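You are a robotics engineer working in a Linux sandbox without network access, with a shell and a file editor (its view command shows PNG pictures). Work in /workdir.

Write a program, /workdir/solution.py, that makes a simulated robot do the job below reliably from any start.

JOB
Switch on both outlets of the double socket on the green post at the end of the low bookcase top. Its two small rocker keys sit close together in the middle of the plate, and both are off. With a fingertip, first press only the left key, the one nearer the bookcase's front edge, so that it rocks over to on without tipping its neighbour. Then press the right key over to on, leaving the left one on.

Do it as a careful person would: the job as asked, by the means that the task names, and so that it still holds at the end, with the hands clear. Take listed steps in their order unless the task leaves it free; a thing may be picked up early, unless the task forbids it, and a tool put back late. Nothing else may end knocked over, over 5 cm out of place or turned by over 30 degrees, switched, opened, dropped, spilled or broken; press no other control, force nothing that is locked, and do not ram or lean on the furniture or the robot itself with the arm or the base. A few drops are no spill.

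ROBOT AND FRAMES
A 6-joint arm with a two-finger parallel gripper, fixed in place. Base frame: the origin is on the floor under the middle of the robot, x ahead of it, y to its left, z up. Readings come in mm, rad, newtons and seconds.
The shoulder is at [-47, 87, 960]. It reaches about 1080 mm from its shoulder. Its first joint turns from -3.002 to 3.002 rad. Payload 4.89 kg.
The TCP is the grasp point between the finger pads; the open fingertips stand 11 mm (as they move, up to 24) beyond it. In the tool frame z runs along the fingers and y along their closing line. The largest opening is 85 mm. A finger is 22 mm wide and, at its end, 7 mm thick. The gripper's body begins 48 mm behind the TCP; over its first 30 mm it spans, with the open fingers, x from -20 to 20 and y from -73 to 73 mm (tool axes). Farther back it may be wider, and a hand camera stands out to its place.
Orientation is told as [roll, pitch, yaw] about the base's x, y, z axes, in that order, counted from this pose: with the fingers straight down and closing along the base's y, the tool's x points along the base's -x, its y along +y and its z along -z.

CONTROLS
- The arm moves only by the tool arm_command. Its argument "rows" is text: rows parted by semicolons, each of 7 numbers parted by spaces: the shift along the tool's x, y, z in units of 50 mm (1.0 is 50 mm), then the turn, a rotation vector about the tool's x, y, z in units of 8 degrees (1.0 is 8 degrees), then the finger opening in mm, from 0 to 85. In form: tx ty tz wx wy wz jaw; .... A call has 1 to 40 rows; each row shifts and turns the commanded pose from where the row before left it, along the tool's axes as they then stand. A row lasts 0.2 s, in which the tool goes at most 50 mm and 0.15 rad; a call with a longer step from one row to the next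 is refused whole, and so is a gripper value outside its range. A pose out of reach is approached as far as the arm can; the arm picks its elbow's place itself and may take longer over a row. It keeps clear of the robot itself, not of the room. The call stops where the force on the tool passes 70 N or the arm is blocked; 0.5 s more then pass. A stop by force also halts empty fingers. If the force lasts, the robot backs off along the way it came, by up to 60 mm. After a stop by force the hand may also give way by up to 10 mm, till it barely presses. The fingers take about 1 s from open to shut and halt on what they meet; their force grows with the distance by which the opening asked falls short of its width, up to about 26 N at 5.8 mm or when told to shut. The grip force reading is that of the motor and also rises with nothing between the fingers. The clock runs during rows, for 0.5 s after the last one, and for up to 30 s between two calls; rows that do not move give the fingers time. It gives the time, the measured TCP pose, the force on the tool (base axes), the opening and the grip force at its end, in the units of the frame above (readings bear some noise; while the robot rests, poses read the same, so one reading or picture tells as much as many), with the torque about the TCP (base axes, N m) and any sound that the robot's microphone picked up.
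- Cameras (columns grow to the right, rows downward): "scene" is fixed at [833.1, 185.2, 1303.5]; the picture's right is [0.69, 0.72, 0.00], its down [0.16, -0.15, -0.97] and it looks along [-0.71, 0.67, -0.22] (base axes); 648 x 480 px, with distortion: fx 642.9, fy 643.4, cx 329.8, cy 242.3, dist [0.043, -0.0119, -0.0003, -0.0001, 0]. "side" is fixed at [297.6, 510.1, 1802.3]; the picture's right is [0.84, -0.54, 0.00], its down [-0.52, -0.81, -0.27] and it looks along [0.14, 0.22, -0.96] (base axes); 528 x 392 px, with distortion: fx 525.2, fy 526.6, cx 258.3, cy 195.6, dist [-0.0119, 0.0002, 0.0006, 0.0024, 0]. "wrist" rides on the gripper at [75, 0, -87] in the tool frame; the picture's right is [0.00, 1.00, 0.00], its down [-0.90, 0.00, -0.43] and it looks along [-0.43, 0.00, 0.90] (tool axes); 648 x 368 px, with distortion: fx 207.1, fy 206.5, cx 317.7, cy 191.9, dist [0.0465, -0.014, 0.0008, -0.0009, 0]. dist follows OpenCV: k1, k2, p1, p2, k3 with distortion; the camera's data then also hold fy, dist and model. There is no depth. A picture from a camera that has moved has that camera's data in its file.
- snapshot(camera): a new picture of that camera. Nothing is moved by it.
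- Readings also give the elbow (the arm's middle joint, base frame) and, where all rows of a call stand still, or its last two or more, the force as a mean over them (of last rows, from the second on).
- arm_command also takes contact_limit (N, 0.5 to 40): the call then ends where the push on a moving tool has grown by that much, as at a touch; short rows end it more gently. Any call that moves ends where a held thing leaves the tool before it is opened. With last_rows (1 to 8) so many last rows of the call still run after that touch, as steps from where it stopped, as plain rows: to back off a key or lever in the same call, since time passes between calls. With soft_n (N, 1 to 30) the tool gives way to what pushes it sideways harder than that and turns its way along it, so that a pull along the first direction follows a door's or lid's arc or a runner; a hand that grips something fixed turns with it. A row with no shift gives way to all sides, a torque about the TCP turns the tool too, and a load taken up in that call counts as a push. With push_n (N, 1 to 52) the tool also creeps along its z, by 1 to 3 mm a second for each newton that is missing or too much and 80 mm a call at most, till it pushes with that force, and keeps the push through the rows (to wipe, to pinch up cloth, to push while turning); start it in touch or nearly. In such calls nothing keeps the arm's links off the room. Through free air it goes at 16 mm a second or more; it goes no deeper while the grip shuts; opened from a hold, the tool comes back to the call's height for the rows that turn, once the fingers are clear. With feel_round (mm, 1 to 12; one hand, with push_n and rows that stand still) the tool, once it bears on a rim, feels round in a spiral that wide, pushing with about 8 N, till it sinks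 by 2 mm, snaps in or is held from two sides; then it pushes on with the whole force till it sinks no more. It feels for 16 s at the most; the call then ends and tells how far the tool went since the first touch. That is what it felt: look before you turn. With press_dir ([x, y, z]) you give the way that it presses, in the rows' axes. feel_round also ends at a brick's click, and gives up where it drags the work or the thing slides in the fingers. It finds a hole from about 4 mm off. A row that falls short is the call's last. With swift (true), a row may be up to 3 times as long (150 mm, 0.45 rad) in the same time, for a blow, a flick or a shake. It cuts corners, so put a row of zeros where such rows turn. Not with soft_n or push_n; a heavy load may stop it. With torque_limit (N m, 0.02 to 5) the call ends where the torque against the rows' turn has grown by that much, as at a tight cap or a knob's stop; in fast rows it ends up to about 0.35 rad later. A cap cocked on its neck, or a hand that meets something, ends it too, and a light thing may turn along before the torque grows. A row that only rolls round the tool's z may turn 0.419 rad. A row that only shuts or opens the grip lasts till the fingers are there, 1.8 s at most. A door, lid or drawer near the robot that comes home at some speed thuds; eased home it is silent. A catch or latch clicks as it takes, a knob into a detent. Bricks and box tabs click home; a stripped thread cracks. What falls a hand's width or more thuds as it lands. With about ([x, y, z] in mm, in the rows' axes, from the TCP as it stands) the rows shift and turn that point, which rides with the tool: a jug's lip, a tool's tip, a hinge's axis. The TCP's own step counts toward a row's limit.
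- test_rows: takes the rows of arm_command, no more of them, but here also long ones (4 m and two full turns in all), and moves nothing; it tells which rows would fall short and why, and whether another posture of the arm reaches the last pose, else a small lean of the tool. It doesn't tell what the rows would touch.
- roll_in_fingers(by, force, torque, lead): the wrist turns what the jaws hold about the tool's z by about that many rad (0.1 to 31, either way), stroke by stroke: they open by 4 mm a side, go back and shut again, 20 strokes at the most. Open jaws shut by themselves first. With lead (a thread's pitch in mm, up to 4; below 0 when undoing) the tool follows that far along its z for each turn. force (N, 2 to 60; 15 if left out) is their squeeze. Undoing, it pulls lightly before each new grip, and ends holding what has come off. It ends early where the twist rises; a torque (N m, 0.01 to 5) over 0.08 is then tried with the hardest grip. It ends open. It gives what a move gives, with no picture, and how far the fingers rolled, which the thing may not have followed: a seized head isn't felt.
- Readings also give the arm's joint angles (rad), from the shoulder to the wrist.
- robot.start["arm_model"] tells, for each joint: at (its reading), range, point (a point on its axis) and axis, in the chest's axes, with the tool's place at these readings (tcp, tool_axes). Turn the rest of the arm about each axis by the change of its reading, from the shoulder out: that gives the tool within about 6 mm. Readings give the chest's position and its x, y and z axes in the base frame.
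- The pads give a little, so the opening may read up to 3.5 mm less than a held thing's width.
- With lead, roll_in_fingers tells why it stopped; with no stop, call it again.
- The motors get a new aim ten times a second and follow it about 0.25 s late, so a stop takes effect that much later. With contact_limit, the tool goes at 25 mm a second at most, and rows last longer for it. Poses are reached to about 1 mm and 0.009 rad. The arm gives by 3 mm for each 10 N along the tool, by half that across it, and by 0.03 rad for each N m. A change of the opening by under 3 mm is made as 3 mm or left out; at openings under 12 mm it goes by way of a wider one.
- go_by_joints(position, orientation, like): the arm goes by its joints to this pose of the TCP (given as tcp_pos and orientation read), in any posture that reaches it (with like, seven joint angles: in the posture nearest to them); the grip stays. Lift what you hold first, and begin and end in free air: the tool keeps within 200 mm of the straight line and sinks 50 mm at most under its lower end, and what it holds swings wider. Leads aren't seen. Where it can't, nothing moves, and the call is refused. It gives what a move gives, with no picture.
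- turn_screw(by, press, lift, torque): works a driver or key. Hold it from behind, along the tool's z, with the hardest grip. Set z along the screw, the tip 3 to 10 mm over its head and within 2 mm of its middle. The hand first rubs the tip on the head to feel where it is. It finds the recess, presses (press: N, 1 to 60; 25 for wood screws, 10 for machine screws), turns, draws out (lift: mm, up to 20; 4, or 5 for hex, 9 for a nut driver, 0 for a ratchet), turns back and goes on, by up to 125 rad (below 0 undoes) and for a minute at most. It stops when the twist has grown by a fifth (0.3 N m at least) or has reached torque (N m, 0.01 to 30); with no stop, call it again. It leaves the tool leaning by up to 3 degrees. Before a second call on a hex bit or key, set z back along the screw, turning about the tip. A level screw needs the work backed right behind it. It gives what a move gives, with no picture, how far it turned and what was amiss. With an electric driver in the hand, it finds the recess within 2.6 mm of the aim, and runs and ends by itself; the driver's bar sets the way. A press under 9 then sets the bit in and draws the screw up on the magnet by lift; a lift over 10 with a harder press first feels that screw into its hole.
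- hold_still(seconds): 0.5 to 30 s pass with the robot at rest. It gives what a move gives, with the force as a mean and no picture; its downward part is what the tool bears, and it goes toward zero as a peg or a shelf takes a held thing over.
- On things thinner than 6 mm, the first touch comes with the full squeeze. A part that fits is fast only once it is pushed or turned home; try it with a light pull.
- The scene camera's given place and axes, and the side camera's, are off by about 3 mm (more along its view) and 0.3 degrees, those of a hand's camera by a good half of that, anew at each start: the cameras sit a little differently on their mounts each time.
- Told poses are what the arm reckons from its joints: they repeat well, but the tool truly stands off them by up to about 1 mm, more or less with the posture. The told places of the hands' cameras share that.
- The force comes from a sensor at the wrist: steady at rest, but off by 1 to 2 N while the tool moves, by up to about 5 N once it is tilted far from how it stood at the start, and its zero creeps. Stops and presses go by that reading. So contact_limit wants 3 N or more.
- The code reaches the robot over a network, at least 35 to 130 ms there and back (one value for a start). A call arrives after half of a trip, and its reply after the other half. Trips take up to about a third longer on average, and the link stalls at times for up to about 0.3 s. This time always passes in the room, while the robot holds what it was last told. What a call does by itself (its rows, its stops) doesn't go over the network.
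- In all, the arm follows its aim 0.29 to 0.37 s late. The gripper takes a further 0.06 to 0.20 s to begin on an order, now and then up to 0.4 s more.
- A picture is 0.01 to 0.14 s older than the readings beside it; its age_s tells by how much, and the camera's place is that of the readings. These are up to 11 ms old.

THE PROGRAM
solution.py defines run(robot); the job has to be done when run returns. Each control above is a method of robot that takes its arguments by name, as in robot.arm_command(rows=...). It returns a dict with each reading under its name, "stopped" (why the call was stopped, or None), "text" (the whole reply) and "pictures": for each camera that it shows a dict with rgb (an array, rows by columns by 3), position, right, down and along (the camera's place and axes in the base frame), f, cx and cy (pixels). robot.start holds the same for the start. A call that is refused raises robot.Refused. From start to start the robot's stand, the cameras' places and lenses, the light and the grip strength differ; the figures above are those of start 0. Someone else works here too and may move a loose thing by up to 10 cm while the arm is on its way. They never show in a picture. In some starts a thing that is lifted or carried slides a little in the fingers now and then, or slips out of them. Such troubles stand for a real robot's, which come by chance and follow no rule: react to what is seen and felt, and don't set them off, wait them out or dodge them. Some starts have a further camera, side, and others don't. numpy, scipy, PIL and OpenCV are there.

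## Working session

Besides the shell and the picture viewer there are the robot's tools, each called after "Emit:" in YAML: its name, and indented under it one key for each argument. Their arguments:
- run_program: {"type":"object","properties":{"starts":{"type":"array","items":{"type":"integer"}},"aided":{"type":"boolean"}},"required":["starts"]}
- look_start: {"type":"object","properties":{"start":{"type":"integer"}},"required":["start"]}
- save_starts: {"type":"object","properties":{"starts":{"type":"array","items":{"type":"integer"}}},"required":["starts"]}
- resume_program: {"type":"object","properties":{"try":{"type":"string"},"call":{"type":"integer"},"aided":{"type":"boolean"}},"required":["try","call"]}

Start 0 reads:
time: 0.0
tcp_pos: [284.5, 492.8, 1186.1]
orientation: [0.0, 0.0, 0.0]
wrist_force: [0.0, 0.0, 0.0]
ft_torque: [0.0, 0.0, 0.0]
gripper_width: 85.3
grasp_force: 0.1
joint angles: [0.894, 0.082, 0.0, 1.374, 1.457, 1.571, 0.894]
elbow: [77.0, 32.1, 1384.0]
chest position: [-0.2, -0.0, 960.0]
chest axes: [[1.0, 0.0, 0.0], [0.0, 1.0, 0.0], [0.0, 0.0, 1.0]]
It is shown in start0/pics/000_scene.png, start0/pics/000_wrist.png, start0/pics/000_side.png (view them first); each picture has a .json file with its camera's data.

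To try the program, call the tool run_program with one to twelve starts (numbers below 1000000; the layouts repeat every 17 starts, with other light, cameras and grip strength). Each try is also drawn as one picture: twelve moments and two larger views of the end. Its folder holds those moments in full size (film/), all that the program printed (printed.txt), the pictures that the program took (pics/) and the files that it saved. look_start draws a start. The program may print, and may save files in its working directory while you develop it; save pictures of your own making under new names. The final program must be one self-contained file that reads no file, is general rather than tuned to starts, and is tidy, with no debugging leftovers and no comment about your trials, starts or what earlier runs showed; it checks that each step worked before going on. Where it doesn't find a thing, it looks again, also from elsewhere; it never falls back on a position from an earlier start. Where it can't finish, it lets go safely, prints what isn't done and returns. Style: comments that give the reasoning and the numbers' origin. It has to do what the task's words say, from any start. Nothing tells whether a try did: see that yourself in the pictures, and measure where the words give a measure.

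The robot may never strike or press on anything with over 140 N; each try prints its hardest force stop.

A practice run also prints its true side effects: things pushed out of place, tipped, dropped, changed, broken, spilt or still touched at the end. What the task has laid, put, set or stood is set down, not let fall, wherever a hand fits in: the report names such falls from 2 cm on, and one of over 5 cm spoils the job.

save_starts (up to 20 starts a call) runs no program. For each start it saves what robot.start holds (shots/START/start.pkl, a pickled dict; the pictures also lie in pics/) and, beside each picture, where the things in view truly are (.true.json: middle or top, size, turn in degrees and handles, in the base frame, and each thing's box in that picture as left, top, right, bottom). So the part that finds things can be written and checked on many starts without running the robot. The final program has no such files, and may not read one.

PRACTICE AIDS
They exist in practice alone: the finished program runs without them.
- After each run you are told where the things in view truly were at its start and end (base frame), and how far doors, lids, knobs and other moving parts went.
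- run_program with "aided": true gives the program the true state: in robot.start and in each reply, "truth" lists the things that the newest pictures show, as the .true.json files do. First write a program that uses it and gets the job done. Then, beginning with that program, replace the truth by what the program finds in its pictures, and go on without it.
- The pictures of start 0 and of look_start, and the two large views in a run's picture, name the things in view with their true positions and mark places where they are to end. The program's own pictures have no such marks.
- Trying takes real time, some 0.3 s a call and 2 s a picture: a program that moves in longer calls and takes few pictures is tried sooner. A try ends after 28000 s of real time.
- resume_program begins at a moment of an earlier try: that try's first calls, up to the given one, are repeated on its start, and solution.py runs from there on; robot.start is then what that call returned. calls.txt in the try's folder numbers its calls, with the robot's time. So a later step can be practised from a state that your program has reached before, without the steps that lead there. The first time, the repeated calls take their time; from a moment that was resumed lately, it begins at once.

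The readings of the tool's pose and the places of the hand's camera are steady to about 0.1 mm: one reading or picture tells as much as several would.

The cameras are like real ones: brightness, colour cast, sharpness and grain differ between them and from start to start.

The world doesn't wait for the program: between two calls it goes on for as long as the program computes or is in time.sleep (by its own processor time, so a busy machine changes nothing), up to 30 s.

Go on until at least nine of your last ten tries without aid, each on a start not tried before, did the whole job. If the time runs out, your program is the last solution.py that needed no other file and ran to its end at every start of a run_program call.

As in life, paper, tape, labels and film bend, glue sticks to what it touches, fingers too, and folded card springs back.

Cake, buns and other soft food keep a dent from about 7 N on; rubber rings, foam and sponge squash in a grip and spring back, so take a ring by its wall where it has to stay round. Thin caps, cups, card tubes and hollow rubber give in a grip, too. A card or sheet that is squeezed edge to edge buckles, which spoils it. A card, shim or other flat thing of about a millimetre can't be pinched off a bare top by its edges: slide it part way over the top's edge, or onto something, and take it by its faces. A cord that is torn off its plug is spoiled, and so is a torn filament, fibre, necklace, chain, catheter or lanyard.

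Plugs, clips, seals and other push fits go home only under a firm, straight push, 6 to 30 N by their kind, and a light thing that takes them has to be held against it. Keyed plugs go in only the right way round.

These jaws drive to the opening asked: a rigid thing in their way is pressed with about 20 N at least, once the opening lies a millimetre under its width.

```bash
cd /workdir; ls -laR . | head -50; cat start0/pics/*.json
```

```text
.:
total 16
drwxr-xr-x  4 agent agent 4096 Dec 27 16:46 .
drwxr-xr-x 22 root  root  4096 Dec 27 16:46 ..
drwxr-xr-x  2 agent agent 4096 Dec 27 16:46 pics
drwxr-xr-x  3 agent agent 4096 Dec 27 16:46 start0

./pics:
total 8
drwxr-xr-x 2 agent agent 4096 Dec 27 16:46 .
drwxr-xr-x 4 agent agent 4096 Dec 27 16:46 ..

./start0:
total 12
drwxr-xr-x 3 agent agent 4096 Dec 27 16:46 .
drwxr-xr-x 4 agent agent 4096 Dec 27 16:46 ..
drwxr-xr-x 2 agent agent 4096 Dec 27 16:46 pics

./start0/pics:
total 1020
drwxr-xr-x 2 agent agent   4096 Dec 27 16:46 .
drwxr-xr-x 3 agent agent   4096 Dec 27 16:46 ..
-rw-r--r-- 1 agent agent    274 Jan  1  1970 000_scene.json
-rw-r--r-- 1 agent agent 466376 Jan  1  1970 000_scene.png
-rw-r--r-- 1 agent agent    274 Jan  1  1970 000_side.json
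-rw-r--r-- 1 agent agent 256707 Jan  1  1970 000_side.png
-rw-r--r-- 1 agent agent    273 Jan  1  1970 000_wrist.json
-rw-r--r-- 1 agent agent 296202 Jan  1  1970 000_wrist.png
{"position": [833.1, 185.2, 1303.5], "right": [0.6906, 0.7232, 0.0], "down": [0.1609, -0.1537, -0.9749], "along": [-0.7051, 0.6733, -0.2225], "f": 642.9, "cx": 329.8, "cy": 242.3, "fy": 643.4, "dist": [0.043, -0.0119, -0.0003, -0.0001, 0], "model": "radial", "age_s": 0.061}{"position": [297.6, 510.1, 1802.3], "right": [0.8402, -0.5422, 0.0], "down": [-0.5225, -0.8097, -0.2673], "along": [0.1449, 0.2246, -0.9636], "f": 525.2, "cx": 258.3, "cy": 195.6, "fy": 526.6, "dist": [-0.0119, 0.0002, 0.0006, 0.0024, 0], "model": "radial", "age_s": 0.104}{"position": [210.0, 492.3, 1273.2], "right": [-0.0006, 1.0, -0.0019], "down": [0.9027, 0.0014, 0.4303], "along": [0.4303, -0.0015, -0.9027], "f": 207.1, "cx": 317.7, "cy": 191.9, "fy": 206.5, "dist": [0.0465, -0.014, 0.0008, -0.0009, 0], "model": "radial", "age_s": 0.027}
```

View /workdir/start0/pics/000_scene.png

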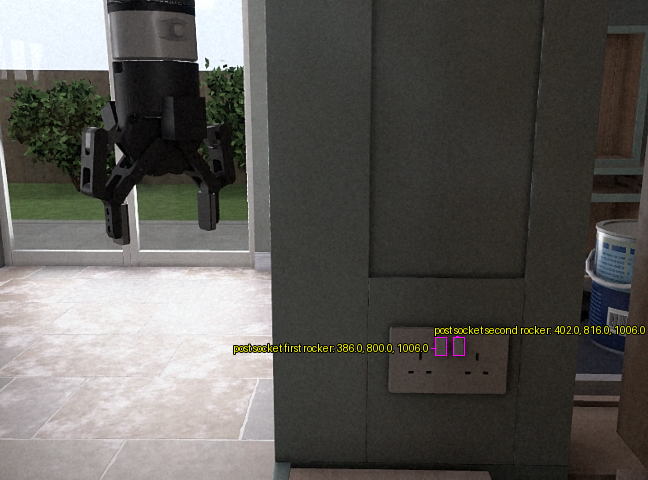

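View /workdir/start0/pics/000_wrist.png

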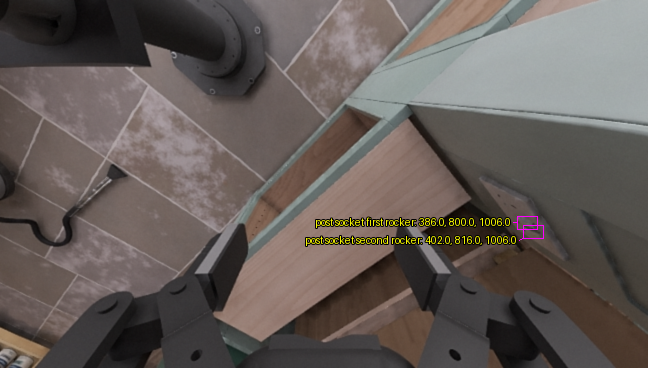

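View /workdir/start0/pics/000_side.png

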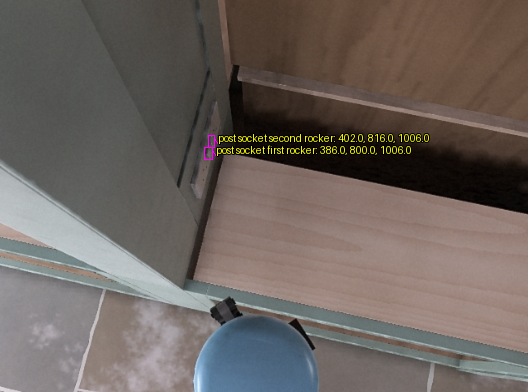

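Emit:
save_starts:
  starts: [0,1,2,3,4,5,6,7,8,9,10,11,12,13,14,15,16]

```text
shots/0: start.pkl, pics/000_scene.true.json, pics/000_wrist.true.json, pics/000_side.true.json
shots/1: start.pkl, pics/000_scene.true.json, pics/000_wrist.true.json, pics/000_side.true.json
shots/2: start.pkl, pics/000_scene.true.json, pics/000_wrist.true.json, pics/000_side.true.json
shots/3: start.pkl, pics/000_scene.true.json, pics/000_wrist.true.json, pics/000_side.true.json
shots/4: start.pkl, pics/000_scene.true.json, pics/000_wrist.true.json, pics/000_side.true.json
shots/5: start.pkl, pics/000_scene.true.json, pics/000_wrist.true.json, pics/000_side.true.json
shots/6: start.pkl, pics/000_scene.true.json, pics/000_wrist.true.json, pics/000_side.true.json
shots/7: start.pkl, pics/000_scene.true.json, pics/000_wrist.true.json, pics/000_side.true.json
shots/8: start.pkl, pics/000_scene.true.json, pics/000_wrist.true.json, pics/000_side.true.json
shots/9: start.pkl, pics/000_scene.true.json, pics/000_wrist.true.json, pics/000_side.true.json
shots/10: start.pkl, pics/000_scene.true.json, pics/000_wrist.true.json, pics/000_side.true.json
shots/11: start.pkl, pics/000_scene.true.json, pics/000_wrist.true.json, pics/000_side.true.json
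shots/12: start.pkl, pics/000_scene.true.json, pics/000_wrist.true.json, pics/000_side.true.json
shots/13: start.pkl, pics/000_scene.true.json, pics/000_wrist.true.json, pics/000_side.true.json
shots/14: start.pkl, pics/000_scene.true.json, pics/000_wrist.true.json, pics/000_side.true.json
shots/15: start.pkl, pics/000_scene.true.json, pics/000_wrist.true.json, pics/000_side.true.json
shots/16: start.pkl, pics/000_scene.true.json, pics/000_wrist.true.json, pics/000_side.true.json
```

```bash
cd /workdir; ls shots/0 shots/0/pics; cat shots/0/pics/*.true.json; python3 -c "
import pickle,numpy as np
np.set_printoptions(suppress=True,precision=3)
s=pickle.load(open('shots/0/start.pkl','rb'))
for k,v in s.items():
    if k=='pictures':
        for c,p in v.items(): print(c,{a:(b if a!='rgb' else b.shape) for a,b in p.items()})
    else: print(k,':',v)
import json
for i in range(17):
    s=pickle.load(open(f'shots/{i}/start.pkl','rb'))
    t=json.load(open(f'shots/{i}/pics/000_scene.true.json'))
    print(i,s['tcp_pos'],s['orientation'],list(s['pictures']),s['pictures']['scene']['position'],s['pictures']['scene']['along'],s['pictures']['scene']['f'],s['pictures']['scene']['rgb'].shape)
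    print('   ',t)
"; nproc; python3 -c "import cv2,scipy;print(cv2.__version__,scipy.__version__)"
```

```text
shots/0:
pics
start.pkl

shots/0/pics:
000_scene.json
000_scene.png
000_scene.true.json
000_side.json
000_side.png
000_side.true.json
000_wrist.json
000_wrist.png
000_wrist.true.json
{"time_s": 0.0, "things": [{"name": "post socket first rocker", "centre": [386.0, 800.0, 1006.0], "handles": [[389.0, 798.0, 1007.0]], "moves": "turns", "axis": [0.71, 0.71, 0.0], "pivot": [385.0, 802.0, 1006.0], "now": -9.0, "shut_open": [-9.0, 9.0], "box": [435, 337, 446, 355]}, {"name": "post socket second rocker", "centre": [402.0, 816.0, 1006.0], "handles": [[404.0, 813.0, 1007.0]], "moves": "turns", "axis": [0.71, 0.71, 0.0], "pivot": [400.0, 817.0, 1006.0], "now": -9.0, "shut_open": [-9.0, 9.0], "box": [453, 337, 464, 355]}]}{"time_s": 0.0, "things": [{"name": "post socket first rocker", "centre": [386.0, 800.0, 1006.0], "handles": [[389.0, 798.0, 1007.0]], "moves": "turns", "axis": [0.71, 0.71, 0.0], "pivot": [385.0, 802.0, 1006.0], "now": -9.0, "shut_open": [-9.0, 9.0], "box": [204, 147, 212, 159]}, {"name": "post socket second rocker", "centre": [402.0, 816.0, 1006.0], "handles": [[404.0, 813.0, 1007.0]], "moves": "turns", "axis": [0.71, 0.71, 0.0], "pivot": [400.0, 817.0, 1006.0], "now": -9.0, "shut_open": [-9.0, 9.0], "box": [208, 135, 214, 147]}]}{"time_s": 0.0, "things": [{"name": "post socket first rocker", "centre": [386.0, 800.0, 1006.0], "handles": [[389.0, 798.0, 1007.0]], "moves": "turns", "axis": [0.71, 0.71, 0.0], "pivot": [385.0, 802.0, 1006.0], "now": -9.0, "shut_open": [-9.0, 9.0], "box": [517, 216, 537, 229]}, {"name": "post socket second rocker", "centre": [402.0, 816.0, 1006.0], "handles": [[404.0, 813.0, 1007.0]], "moves": "turns", "axis": [0.71, 0.71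, 0.0], "pivot": [400.0, 817.0, 1006.0], "now": -9.0, "shut_open": [-9.0, 9.0], "box": [523, 225, 543, 238]}]}stopped : None
text : time: 0.0
tcp_pos: [284.5, 492.8, 1186.1]
orientation: [0.0, 0.0, 0.0]
wrist_force: [0.0, 0.0, 0.0]
ft_torque: [0.0, 0.0, 0.0]
gripper_width: 85.3
grasp_force: 0.1
joint angles: [0.894, 0.082, 0.0, 1.374, 1.457, 1.571, 0.894]
elbow: [77.0, 32.1, 1384.0]
chest position: [-0.2, -0.0, 960.0]
chest axes: [[1.0, 0.0, 0.0], [0.0, 1.0, 0.0], [0.0, 0.0, 1.0]]
time : 0.0
tcp_pos : [284.5, 492.8, 1186.1]
orientation : [0.0, 0.0, 0.0]
wrist_force : [0.0, 0.0, 0.0]
ft_torque : [0.0, 0.0, 0.0]
gripper_width : 85.3
grasp_force : 0.1
joint angles : [0.894, 0.082, 0.0, 1.374, 1.457, 1.571, 0.894]
elbow : [77.0, 32.1, 1384.0]
chest position : [-0.2, -0.0, 960.0]
chest axes : [[1.0, 0.0, 0.0], [0.0, 1.0, 0.0], [0.0, 0.0, 1.0]]
scene {'position': array([ 833.1,  185.2, 1303.5]), 'right': array([0.691, 0.723, 0.   ]), 'down': array([ 0.161, -0.154, -0.975]), 'along': array([-0.705,  0.673, -0.223]), 'f': 642.9, 'cx': 329.8, 'cy': 242.3, 'fy': 643.4, 'dist': array([ 0.043, -0.012, -0.   , -0.   ,  0.   ]), 'model': 'radial', 'age_s': 0.061, 'rgb': (480, 648, 3)}
wrist {'position': array([ 210. ,  492.3, 1273.2]), 'right': array([-0.001,  1.   , -0.002]), 'down': array([0.903, 0.001, 0.43 ]), 'along': array([ 0.43 , -0.002, -0.903]), 'f': 207.1, 'cx': 317.7, 'cy': 191.9, 'fy': 206.5, 'dist': array([ 0.046, -0.014,  0.001, -0.001,  0.   ]), 'model': 'radial', 'age_s': 0.027, 'rgb': (368, 648, 3)}
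side {'position': array([ 297.6,  510.1, 1802.3]), 'right': array([ 0.84 , -0.542,  0.   ]), 'down': array([-0.522, -0.81 , -0.267]), 'along': array([ 0.145,  0.225, -0.964]), 'f': 525.2, 'cx': 258.3, 'cy': 195.6, 'fy': 526.6, 'dist': array([-0.012,  0.   ,  0.001,  0.002,  0.   ]), 'model': 'radial', 'age_s': 0.104, 'rgb': (392, 528, 3)}
arm_model : {'at': [0.89343, 0.08273, 0.0, 1.3741, 1.45665, 1.57097, 0.89308], 'range': [[-2.96706, 2.96706], [-1.65806, 1.95477], [0.0, 0.0], [0.03491, 2.86234], [-1.15192, 4.76475], [-2.96706, 2.96706], [-3.05433, 3.05433]], 'point': [[60.0, 0.0, 0.0], [-47.5, 86.5, 0.0], [-47.5, 86.5, 0.0], [76.5, 31.7, 423.5], [320.6, 335.2, 468.2], [221.7, 414.8, 468.2], [284.4, 492.7, 368.1]], 'axis': [[0.0, 0.0, 1.0], [-0.7792, 0.6268, 0.0], [0.0, 0.0, 0.0], [-0.7792, 0.6268, 0.0], [0.7792, -0.6268, 0.0], [-0.6268, -0.7792, 0.0002], [0.0001, -0.0003, -1.0]], 'slides': [False, False, False, False, False, False, False], 'tcp': [284.4, 492.7, 226.1], 'tool_axes': [[-1.0, -0.0004, -0.0001], [-0.0004, 1.0, -0.0003], [0.0001, -0.0003, -1.0]]}
0 [284.5, 492.8, 1186.1] [0.0, 0.0, 0.0] ['scene', 'wrist', 'side'] [ 833.1  185.2 1303.5] [-0.705  0.673 -0.223] 642.9 (480, 648, 3)
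    {'time_s': 0.0, 'things': [{'name': 'post socket first rocker', 'centre': [386.0, 800.0, 1006.0], 'handles': [[389.0, 798.0, 1007.0]], 'moves': 'turns', 'axis': [0.71, 0.71, 0.0], 'pivot': [385.0, 802.0, 1006.0], 'now': -9.0, 'shut_open': [-9.0, 9.0], 'box': [435, 337, 446, 355]}, {'name': 'post socket second rocker', 'centre': [402.0, 816.0, 1006.0], 'handles': [[404.0, 813.0, 1007.0]], 'moves': 'turns', 'axis': [0.71, 0.71, 0.0], 'pivot': [400.0, 817.0, 1006.0], 'now': -9.0, 'shut_open': [-9.0, 9.0], 'box': [453, 337, 464, 355]}]}
1 [227.5, 443.3, 1177.9] [0.0, 0.0, 0.0] ['scene', 'wrist', 'side'] [ 818.3  174.7 1347.7] [-0.734  0.615 -0.289] 642.9 (480, 648, 3)
    {'time_s': 0.0, 'things': [{'name': 'post socket first rocker', 'centre': [351.0, 765.0, 1006.0], 'handles': [[354.0, 762.0, 1007.0]], 'moves': 'turns', 'axis': [0.71, 0.71, 0.0], 'pivot': [349.0, 767.0, 1006.0], 'now': -9.0, 'shut_open': [-9.0, 9.0], 'box': [449, 321, 460, 339]}, {'name': 'post socket second rocker', 'centre': [367.0, 780.0, 1006.0], 'handles': [[369.0, 778.0, 1007.0]], 'moves': 'turns', 'axis': [0.71, 0.71, 0.0], 'pivot': [365.0, 782.0, 1006.0], 'now': -9.0, 'shut_open': [-9.0, 9.0], 'box': [467, 322, 479, 340]}]}
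2 [256.1, 399.0, 1257.2] [0.0, 0.0, 0.0] ['scene', 'wrist', 'side'] [ 824.   188.9 1393.1] [-0.734  0.592 -0.333] 642.9 (480, 648, 3)
    {'time_s': 0.0, 'things': [{'name': 'post socket first rocker', 'centre': [351.0, 835.0, 1006.0], 'handles': [[354.0, 833.0, 1007.0]], 'moves': 'turns', 'axis': [0.71, 0.71, 0.0], 'pivot': [349.0, 837.0, 1006.0], 'now': -9.0, 'shut_open': [-9.0, 9.0], 'box': [480, 316, 490, 332]}, {'name': 'post socket second rocker', 'centre': [367.0, 851.0, 1006.0], 'handles': [[369.0, 849.0, 1007.0]], 'moves': 'turns', 'axis': [0.71, 0.71, 0.0], 'pivot': [365.0, 853.0, 1006.0], 'now': -9.0, 'shut_open': [-9.0, 9.0], 'box': [497, 316, 508, 333]}]}
3 [140.5, 452.5, 1228.1] [-0.003, 0.002, 0.0] ['scene', 'wrist', 'side'] [1118.9 -100.2 1300.3] [-0.746  0.652 -0.138] 642.9 (480, 648, 3)
    {'time_s': 0.0, 'things': [{'name': 'post socket first rocker', 'centre': [386.0, 800.0, 1006.0], 'handles': [[389.0, 798.0, 1007.0]], 'moves': 'turns', 'axis': [0.71, 0.71, 0.0], 'pivot': [385.0, 802.0, 1006.0], 'now': -9.0, 'shut_open': [-9.0, 9.0], 'box': [435, 307, 443, 320]}, {'name': 'post socket second rocker', 'centre': [402.0, 816.0, 1006.0], 'handles': [[404.0, 813.0, 1007.0]], 'moves': 'turns', 'axis': [0.71, 0.71, 0.0], 'pivot': [400.0, 817.0, 1006.0], 'now': -9.0, 'shut_open': [-9.0, 9.0], 'box': [448, 307, 455, 320]}]}
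4 [177.8, 439.7, 1226.0] [0.0, 0.0, 0.0] ['scene', 'wrist', 'side'] [ 576.9  -43.  1302.3] [-0.406  0.893 -0.196] 642.9 (480, 648, 3)
    {'time_s': 0.0, 'things': [{'name': 'post socket first rocker', 'centre': [351.0, 765.0, 1006.0], 'handles': [[354.0, 762.0, 1007.0]], 'moves': 'turns', 'axis': [0.71, 0.71, 0.0], 'pivot': [349.0, 767.0, 1006.0], 'now': -9.0, 'shut_open': [-9.0, 9.0], 'box': [420, 328, 430, 345]}, {'name': 'post socket second rocker', 'centre': [367.0, 780.0, 1006.0], 'handles': [[369.0, 778.0, 1007.0]], 'moves': 'turns', 'axis': [0.71, 0.71, 0.0], 'pivot': [365.0, 782.0, 1006.0], 'now': -9.0, 'shut_open': [-9.0, 9.0], 'box': [435, 326, 444, 343]}]}
5 [-44.8, 438.7, 1161.2] [0.0, 0.0, 0.0] ['scene', 'wrist', 'side'] [ 711.2   10.  1406. ] [-0.602  0.736 -0.311] 642.9 (480, 648, 3)
    {'time_s': 0.0, 'things': [{'name': 'post socket first rocker', 'centre': [351.0, 835.0, 1006.0], 'handles': [[354.0, 833.0, 1007.0]], 'moves': 'turns', 'axis': [0.71, 0.71, 0.0], 'pivot': [349.0, 837.0, 1006.0], 'now': -9.0, 'shut_open': [-9.0, 9.0], 'box': [491, 314, 500, 329]}, {'name': 'post socket second rocker', 'centre': [367.0, 851.0, 1006.0], 'handles': [[369.0, 849.0, 1007.0]], 'moves': 'turns', 'axis': [0.71, 0.71, 0.0], 'pivot': [365.0, 853.0, 1006.0], 'now': -9.0, 'shut_open': [-9.0, 9.0], 'box': [506, 313, 515, 329]}]}
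6 [153.1, 449.0, 1255.7] [0.0, 0.0, 0.0] ['scene', 'wrist', 'side'] [ 712.6   44.2 1386.8] [-0.559  0.768 -0.312] 642.9 (480, 648, 3)
    {'time_s': 0.0, 'things': [{'name': 'post socket first rocker', 'centre': [386.0, 800.0, 1006.0], 'handles': [[389.0, 798.0, 1007.0]], 'moves': 'turns', 'axis': [0.71, 0.71, 0.0], 'pivot': [385.0, 802.0, 1006.0], 'now': -9.0, 'shut_open': [-9.0, 9.0], 'box': [457, 314, 467, 330]}, {'name': 'post socket second rocker', 'centre': [402.0, 816.0, 1006.0], 'handles': [[404.0, 813.0, 1007.0]], 'moves': 'turns', 'axis': [0.71, 0.71, 0.0], 'pivot': [400.0, 817.0, 1006.0], 'now': -9.0, 'shut_open': [-9.0, 9.0], 'box': [473, 313, 483, 329]}]}
7 [456.2, 350.2, 1174.2] [0.0, 0.001, 0.0] ['scene', 'wrist', 'side'] [ 605.6 -117.1 1248.3] [-0.331  0.937 -0.113] 642.9 (480, 648, 3)
    {'time_s': 0.0, 'things': [{'name': 'post socket first rocker', 'centre': [351.0, 765.0, 1006.0], 'handles': [[354.0, 762.0, 1007.0]], 'moves': 'turns', 'axis': [0.71, 0.71, 0.0], 'pivot': [349.0, 767.0, 1006.0], 'now': -9.0, 'shut_open': [-9.0, 9.0], 'box': [360, 331, 369, 346]}, {'name': 'post socket second rocker', 'centre': [367.0, 780.0, 1006.0], 'handles': [[369.0, 778.0, 1007.0]], 'moves': 'turns', 'axis': [0.71, 0.71, 0.0], 'pivot': [365.0, 782.0, 1006.0], 'now': -9.0, 'shut_open': [-9.0, 9.0], 'box': [373, 329, 382, 345]}]}
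8 [71.8, 382.1, 1258.0] [0.002, 0.0, 0.001] ['scene', 'wrist', 'side'] [ 810.9   93.8 1305.4] [-0.732  0.651 -0.2  ] 642.9 (480, 648, 3)
    {'time_s': 0.0, 'things': [{'name': 'post socket first rocker', 'centre': [351.0, 835.0, 1006.0], 'handles': [[354.0, 833.0, 1007.0]], 'moves': 'turns', 'axis': [0.71, 0.71, 0.0], 'pivot': [349.0, 837.0, 1006.0], 'now': -9.0, 'shut_open': [-9.0, 9.0], 'box': [509, 325, 519, 341]}, {'name': 'post socket second rocker', 'centre': [367.0, 851.0, 1006.0], 'handles': [[369.0, 849.0, 1007.0]], 'moves': 'turns', 'axis': [0.71, 0.71, 0.0], 'pivot': [365.0, 853.0, 1006.0], 'now': -9.0, 'shut_open': [-9.0, 9.0], 'box': [525, 325, 535, 341]}]}
9 [6.2, 452.0, 1229.7] [0.0, -0.002, 0.0] ['scene', 'wrist', 'side'] [ 797.8   45.6 1313.9] [-0.673  0.709 -0.212] 642.9 (480, 648, 3)
    {'time_s': 0.0, 'things': [{'name': 'post socket first rocker', 'centre': [386.0, 800.0, 1006.0], 'handles': [[389.0, 798.0, 1007.0]], 'moves': 'turns', 'axis': [0.71, 0.71, 0.0], 'pivot': [385.0, 802.0, 1006.0], 'now': -9.0, 'shut_open': [-9.0, 9.0], 'box': [488, 322, 498, 338]}, {'name': 'post socket second rocker', 'centre': [402.0, 816.0, 1006.0], 'handles': [[404.0, 813.0, 1007.0]], 'moves': 'turns', 'axis': [0.71, 0.71, 0.0], 'pivot': [400.0, 817.0, 1006.0], 'now': -9.0, 'shut_open': [-9.0, 9.0], 'box': [504, 322, 513, 338]}]}
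10 [101.5, 439.4, 1230.0] [0.0, 0.0, 0.0] ['scene', 'wrist', 'side'] [ 858.8  230.7 1422. ] [-0.778  0.488 -0.395] 642.9 (480, 648, 3)
    {'time_s': 0.0, 'things': [{'name': 'post socket first rocker', 'centre': [351.0, 765.0, 1006.0], 'handles': [[354.0, 762.0, 1007.0]], 'moves': 'turns', 'axis': [0.71, 0.71, 0.0], 'pivot': [349.0, 767.0, 1006.0], 'now': -9.0, 'shut_open': [-9.0, 9.0], 'box': [468, 314, 480, 332]}, {'name': 'post socket second rocker', 'centre': [367.0, 780.0, 1006.0], 'handles': [[369.0, 778.0, 1007.0]], 'moves': 'turns', 'axis': [0.71, 0.71, 0.0], 'pivot': [365.0, 782.0, 1006.0], 'now': -9.0, 'shut_open': [-9.0, 9.0], 'box': [486, 316, 497, 334]}]}
11 [-17.8, 494.8, 1222.9] [0.0, 0.0, 0.0] ['scene', 'wrist', 'side'] [ 883.9  298.1 1414.2] [-0.804  0.46  -0.377] 642.9 (480, 648, 3)
    {'time_s': 0.0, 'things': [{'name': 'post socket first rocker', 'centre': [351.0, 836.0, 1006.0], 'handles': [[353.0, 833.0, 1007.0]], 'moves': 'turns', 'axis': [0.71, 0.71, 0.0], 'pivot': [349.0, 837.0, 1006.0], 'now': -9.0, 'shut_open': [-9.0, 9.0], 'box': [482, 317, 493, 334]}, {'name': 'post socket second rocker', 'centre': [366.0, 851.0, 1006.0], 'handles': [[369.0, 849.0, 1007.0]], 'moves': 'turns', 'axis': [0.71, 0.71, 0.0], 'pivot': [365.0, 853.0, 1006.0], 'now': -9.0, 'shut_open': [-9.0, 9.0], 'box': [500, 319, 511, 337]}]}
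12 [460.3, 113.4, 1238.3] [0.0, -0.002, 0.0] ['scene', 'wrist', 'side'] [1020.7  -70.3 1300.1] [-0.801  0.579 -0.154] 642.9 (480, 648, 3)
    {'time_s': 0.0, 'things': [{'name': 'post socket first rocker', 'centre': [351.0, 765.0, 1006.0], 'handles': [[353.0, 762.0, 1007.0]], 'moves': 'turns', 'axis': [0.71, 0.71, 0.0], 'pivot': [349.0, 767.0, 1006.0], 'now': -9.0, 'shut_open': [-9.0, 9.0], 'box': [499, 315, 507, 328]}, {'name': 'post socket second rocker', 'centre': [366.0, 780.0, 1006.0], 'handles': [[369.0, 778.0, 1007.0]], 'moves': 'turns', 'axis': [0.71, 0.71, 0.0], 'pivot': [365.0, 782.0, 1006.0], 'now': -9.0, 'shut_open': [-9.0, 9.0], 'box': [513, 315, 521, 329]}]}
13 [13.1, 473.9, 1255.5] [0.0, 0.0, 0.0] ['scene', 'wrist', 'side'] [ 869.7  215.6 1367.3] [-0.785  0.545 -0.295] 642.9 (480, 648, 3)
    {'time_s': 0.0, 'things': [{'name': 'post socket first rocker', 'centre': [351.0, 836.0, 1006.0], 'handles': [[353.0, 833.0, 1007.0]], 'moves': 'turns', 'axis': [0.71, 0.71, 0.0], 'pivot': [349.0, 837.0, 1006.0], 'now': -9.0, 'shut_open': [-9.0, 9.0], 'box': [482, 318, 493, 335]}, {'name': 'post socket second rocker', 'centre': [366.0, 851.0, 1006.0], 'handles': [[369.0, 849.0, 1007.0]], 'moves': 'turns', 'axis': [0.71, 0.71, 0.0], 'pivot': [365.0, 853.0, 1006.0], 'now': -9.0, 'shut_open': [-9.0, 9.0], 'box': [499, 320, 510, 337]}]}
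14 [268.9, 428.4, 1218.0] [-0.002, 0.002, 0.004] ['scene', 'wrist', 'side'] [ 619.9   42.8 1364.3] [-0.442  0.854 -0.274] 642.9 (480, 648, 3)
    {'time_s': 0.0, 'things': [{'name': 'post socket first rocker', 'centre': [351.0, 835.0, 1006.0], 'handles': [[354.0, 833.0, 1007.0]], 'moves': 'turns', 'axis': [0.71, 0.71, 0.0], 'pivot': [349.0, 837.0, 1006.0], 'now': -9.0, 'shut_open': [-9.0, 9.0], 'box': [414, 324, 423, 340]}, {'name': 'post socket second rocker', 'centre': [367.0, 851.0, 1006.0], 'handles': [[369.0, 849.0, 1007.0]], 'moves': 'turns', 'axis': [0.71, 0.71, 0.0], 'pivot': [365.0, 853.0, 1006.0], 'now': -9.0, 'shut_open': [-9.0, 9.0], 'box': [428, 321, 438, 337]}]}
15 [52.5, 531.5, 1172.3] [0.0, 0.0, 0.0] ['scene', 'wrist', 'side'] [ 932.9  330.5 1285.8] [-0.868  0.457 -0.196] 642.9 (480, 648, 3)
    {'time_s': 0.0, 'things': [{'name': 'post socket first rocker', 'centre': [351.0, 835.0, 1006.0], 'handles': [[354.0, 833.0, 1007.0]], 'moves': 'turns', 'axis': [0.71, 0.71, 0.0], 'pivot': [349.0, 837.0, 1006.0], 'now': -9.0, 'shut_open': [-9.0, 9.0], 'box': [466, 337, 476, 356]}, {'name': 'post socket second rocker', 'centre': [367.0, 851.0, 1006.0], 'handles': [[369.0, 849.0, 1007.0]], 'moves': 'turns', 'axis': [0.71, 0.71, 0.0], 'pivot': [365.0, 853.0, 1006.0], 'now': -9.0, 'shut_open': [-9.0, 9.0], 'box': [484, 338, 495, 357]}]}
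16 [86.9, 513.2, 1209.8] [0.002, -0.001, 0.0] ['scene', 'wrist', 'side'] [ 722.9   81.1 1331.7] [-0.605  0.76  -0.237] 642.9 (480, 648, 3)
    {'time_s': 0.0, 'things': [{'name': 'post socket first rocker', 'centre': [351.0, 836.0, 1006.0], 'handles': [[353.0, 833.0, 1007.0]], 'moves': 'turns', 'axis': [0.71, 0.71, 0.0], 'pivot': [349.0, 837.0, 1006.0], 'now': -9.0, 'shut_open': [-9.0, 9.0], 'box': [456, 324, 465, 340]}, {'name': 'post socket second rocker', 'centre': [366.0, 851.0, 1006.0], 'handles': [[369.0, 849.0, 1007.0]], 'moves': 'turns', 'axis': [0.71, 0.71, 0.0], 'pivot': [365.0, 853.0, 1006.0], 'now': -9.0, 'shut_open': [-9.0, 9.0], 'box': [471, 323, 480, 339]}]}
2
4.12.0 1.16.1
```

```bash
cd /workdir; mkdir -p dev; cat > dev/mont.py <<'E'
import pickle,numpy as np,cv2,json
ims=[];crops=[]
for i in range(17):
    s=pickle.load(open(f'shots/{i}/start.pkl','rb'))
    im=s['pictures']['scene']['rgb'][...,::-1].copy()
    t=json.load(open(f'shots/{i}/pics/000_scene.true.json'))['things']
    cx=(t[0]['box'][0]+t[1]['box'][2])//2; cy=t[0]['box'][3]
    c=im[cy-50:cy+50,cx-80:cx+80]
    crops.append(cv2.resize(np.clip(c*1.6,0,255).astype('uint8'),None,fx=2.5,fy=2.5,interpolation=cv2.INTER_CUBIC))
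    cv2.putText(im,str(i),(10,40),0,1.3,(0,255,255),2)
    ims.append(cv2.resize(im,(400,296),interpolation=cv2.INTER_AREA))
for L,n in((ims,'a'),(crops,'b')):
    while len(L)%4:L.append(L[0]*0)
    cv2.imwrite(f'dev/m_{n}.png',np.vstack([np.hstack(L[i:i+4]) for i in range(0,len(L),4)]))
E
python3 dev/mont.py
```

```text
(no output)
```

View /workdir/dev/m_a.png

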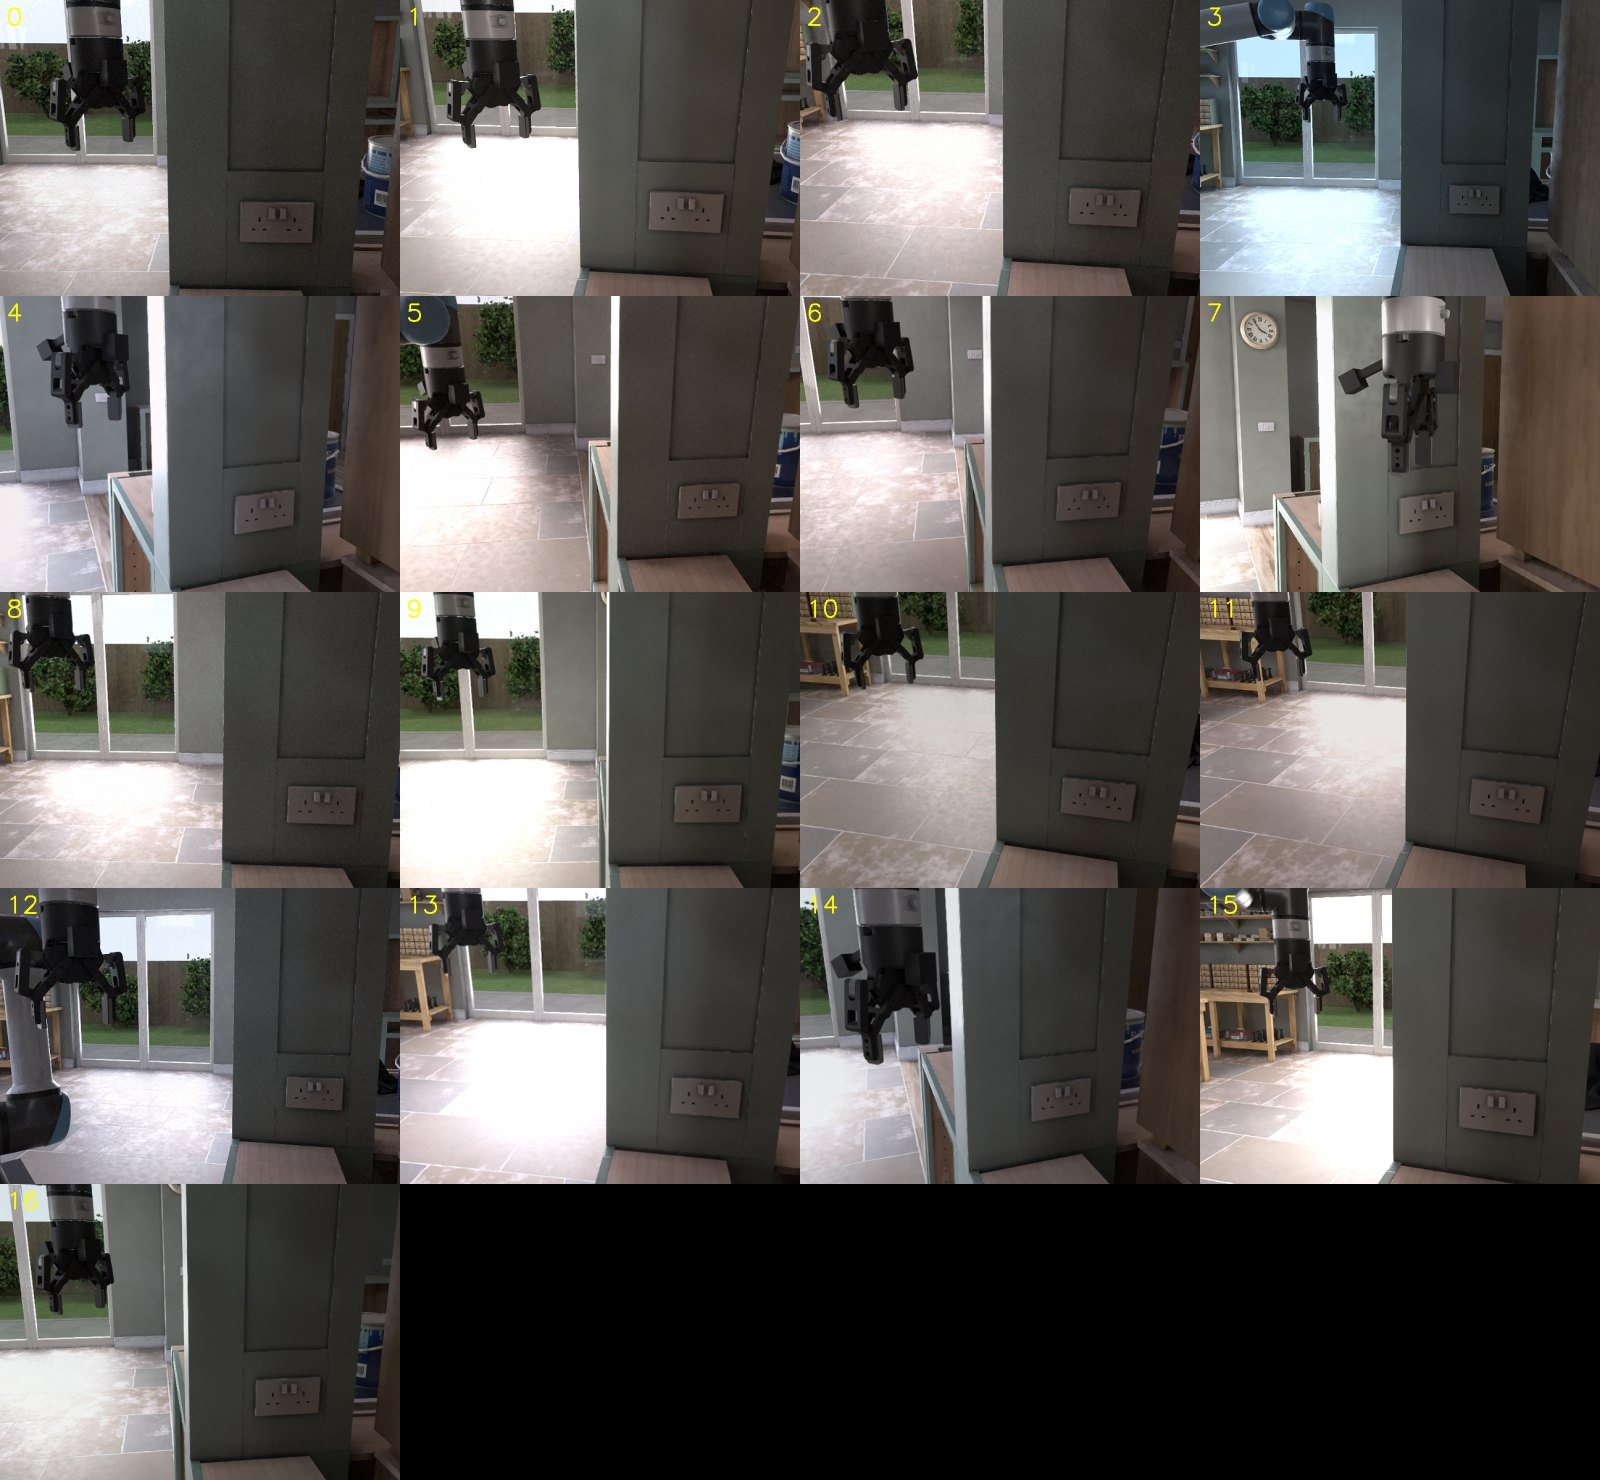

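View /workdir/dev/m_b.png

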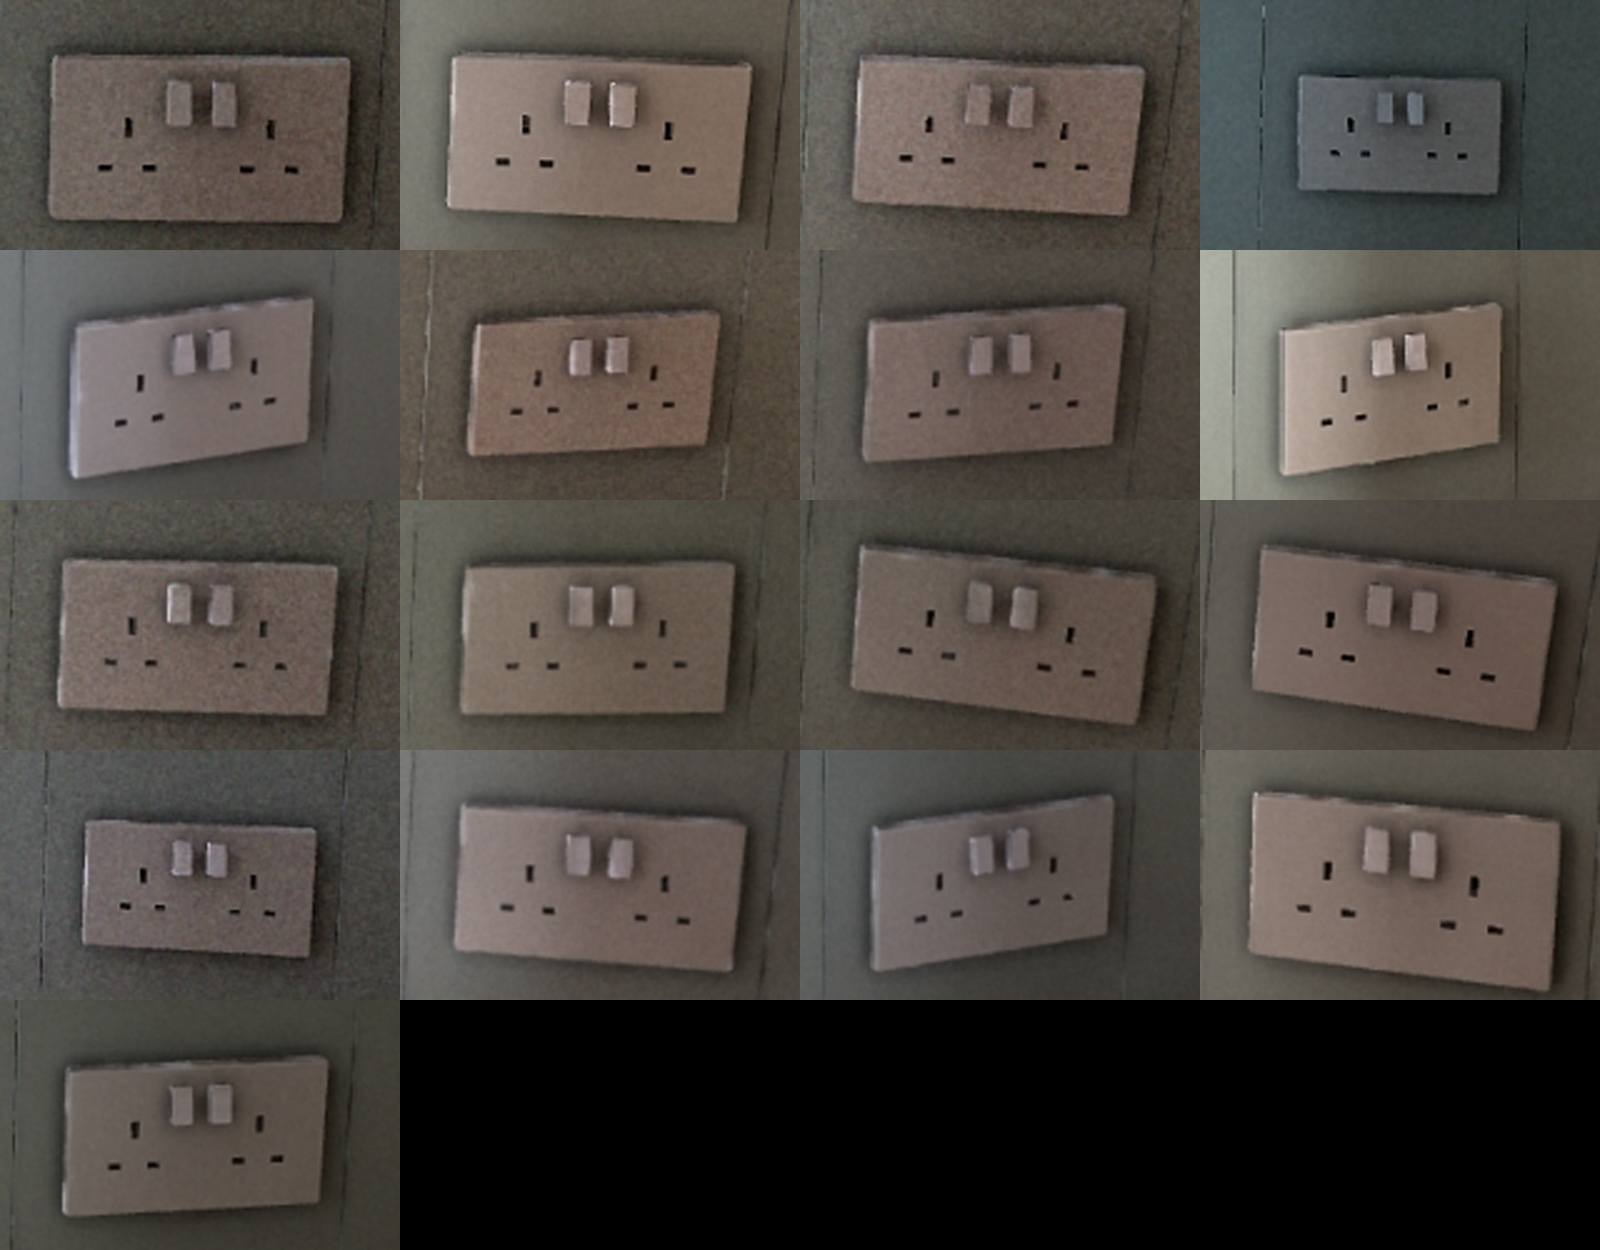

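```bash
cd /workdir; cat > dev/common.py <<'E'
import numpy as np, pickle
from scipy.spatial.transform import Rotation as Rot
np.set_printoptions(suppress=True,precision=2,linewidth=160)
UP=np.array([0,0,1.])
R0=np.diag([-1.,1,-1])
def pose(r): return np.array(r['tcp_pos'],float), Rot.from_euler('xyz',r['orientation']).as_matrix()@R0
class Arm:
    def __init__(s,robot): s.robot=robot; s.r=robot.start; s.jaw=85; s.n=0
    def rows(s,p1,R1,step=40,turn=0.12):
        p,R=pose(s.r)
        w=Rot.from_matrix(R.T@R1).as_rotvec()
        n=int(max(1,np.ceil(np.linalg.norm(p1-p)/step),np.ceil(np.linalg.norm(w)/turn)))
        d=(p1-p)/n; dR=Rot.from_rotvec(w/n).as_matrix(); out=[]
        for i in range(n):
            out.append([*(R.T@d/50),*(w/n/np.radians(8)),s.jaw]); R=R@dR
        return out
    def send(s,rows,**k):
        s.r=s.robot.arm_command(rows='; '.join(' '.join('%.5f'%v for v in r) for r in rows),**k); return s.r
    def go(s,p1,R1,step=40,**k):
        r=s.send(s.rows(p1,R1,step),**k)
        p,R=pose(r)
        print('go err',p-p1,np.round(Rot.from_matrix(R.T@R1).as_rotvec(),3),'F',r['wrist_force'],r['stopped'],'q',r['joint angles'],'elbow',r['elbow'])
        return r
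    def snap(s,cam):
        r=s.robot.snapshot(camera=cam); s.n+=1
        pickle.dump({k:v for k,v in r.items()},open('snap_%02d_%s.pkl'%(s.n,cam),'wb')); return r
def toolR(n,tilt,cam_up=True):
    a=np.radians(tilt); z=-n*np.cos(a)-UP*np.sin(a); x=-n*np.sin(a)+UP*np.cos(a)
    if not cam_up: x=-x
    return np.column_stack([x,np.cross(z,x),z])
E
cat dev/common.py - > solution.py <<'E'
def run(robot):
    A=Arm(robot)
    T=robot.start['truth']; print(T)
    if isinstance(T,dict): T=T.get('things',T)
    k1=np.array([t for t in T if 'first' in t['name']][0]['pivot']); k2=np.array([t for t in T if 'second' in t['name']][0]['pivot'])
    u=np.array([1,1,0])/2**.5; n=np.array([1,-1,0])/2**.5
    c=(k1+k2)/2
    p,R=pose(A.r)
    A.go(c+n*200-u*320+UP*150,toolR(n,90))
    A.go(c+n*150-u*320+UP*100,toolR(n,30))
    A.snap('scene')
    A.go(c+n*150+UP*50,toolR(n,30))
    r=A.snap('wrist'); print(r['text']); print(list(r), list(A.r), list(A.r['pictures'])); A.snap('scene'); A.snap('side')
    A.go(c+n*80+UP*0,toolR(n,30)); A.snap('wrist')
    A.go(c+n*60-UP*50,toolR(n,25)); A.snap('wrist');A.snap('scene'); A.snap('side')
    A.jaw=0
    R=toolR(n,30)
    tip=np.array([11,0,24.])
    tgt=k1-UP*7
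    A.go(tgt+n*30-R@tip,R); A.send([[0]*6+[0]]*6); A.snap('wrist');A.snap('scene'); A.snap('side')
    A.go(tgt+n*12-R@tip,R)
    for i in range(24):
        p,Rm=pose(A.r)
        r=A.send([[*(Rm.T@(-n*0.6)/50),0,0,0,0]])
        p,Rm=pose(r); t=p+Rm@tip-k1
        print(i,'u n z',np.array([t@u,t@n,t[2]]),'F',np.array([np.dot(r['wrist_force'],v) for v in (u,n,UP)]),r.get('sound'),[ (x['now']) for x in r.get('truth',[])])
        if np.dot(r['wrist_force'],n)>12: break
    print(r['text'])
    A.snap('wrist');A.snap('scene'); A.snap('side')
    A.go(tgt+n*30-R@tip,R); A.snap('wrist')
    A.jaw=85
    A.go(c+n*80+UP*0,toolR(n,30)); A.snap('wrist')
    A.go(c+n*60-UP*50,toolR(n,25)); A.snap('wrist')
    A.go(c+n*150+UP*50,toolR(n,30))
    A.go(c+n*150-u*320+UP*100,toolR(n,30)); A.snap('scene')
E
```

```text
(no output)
```

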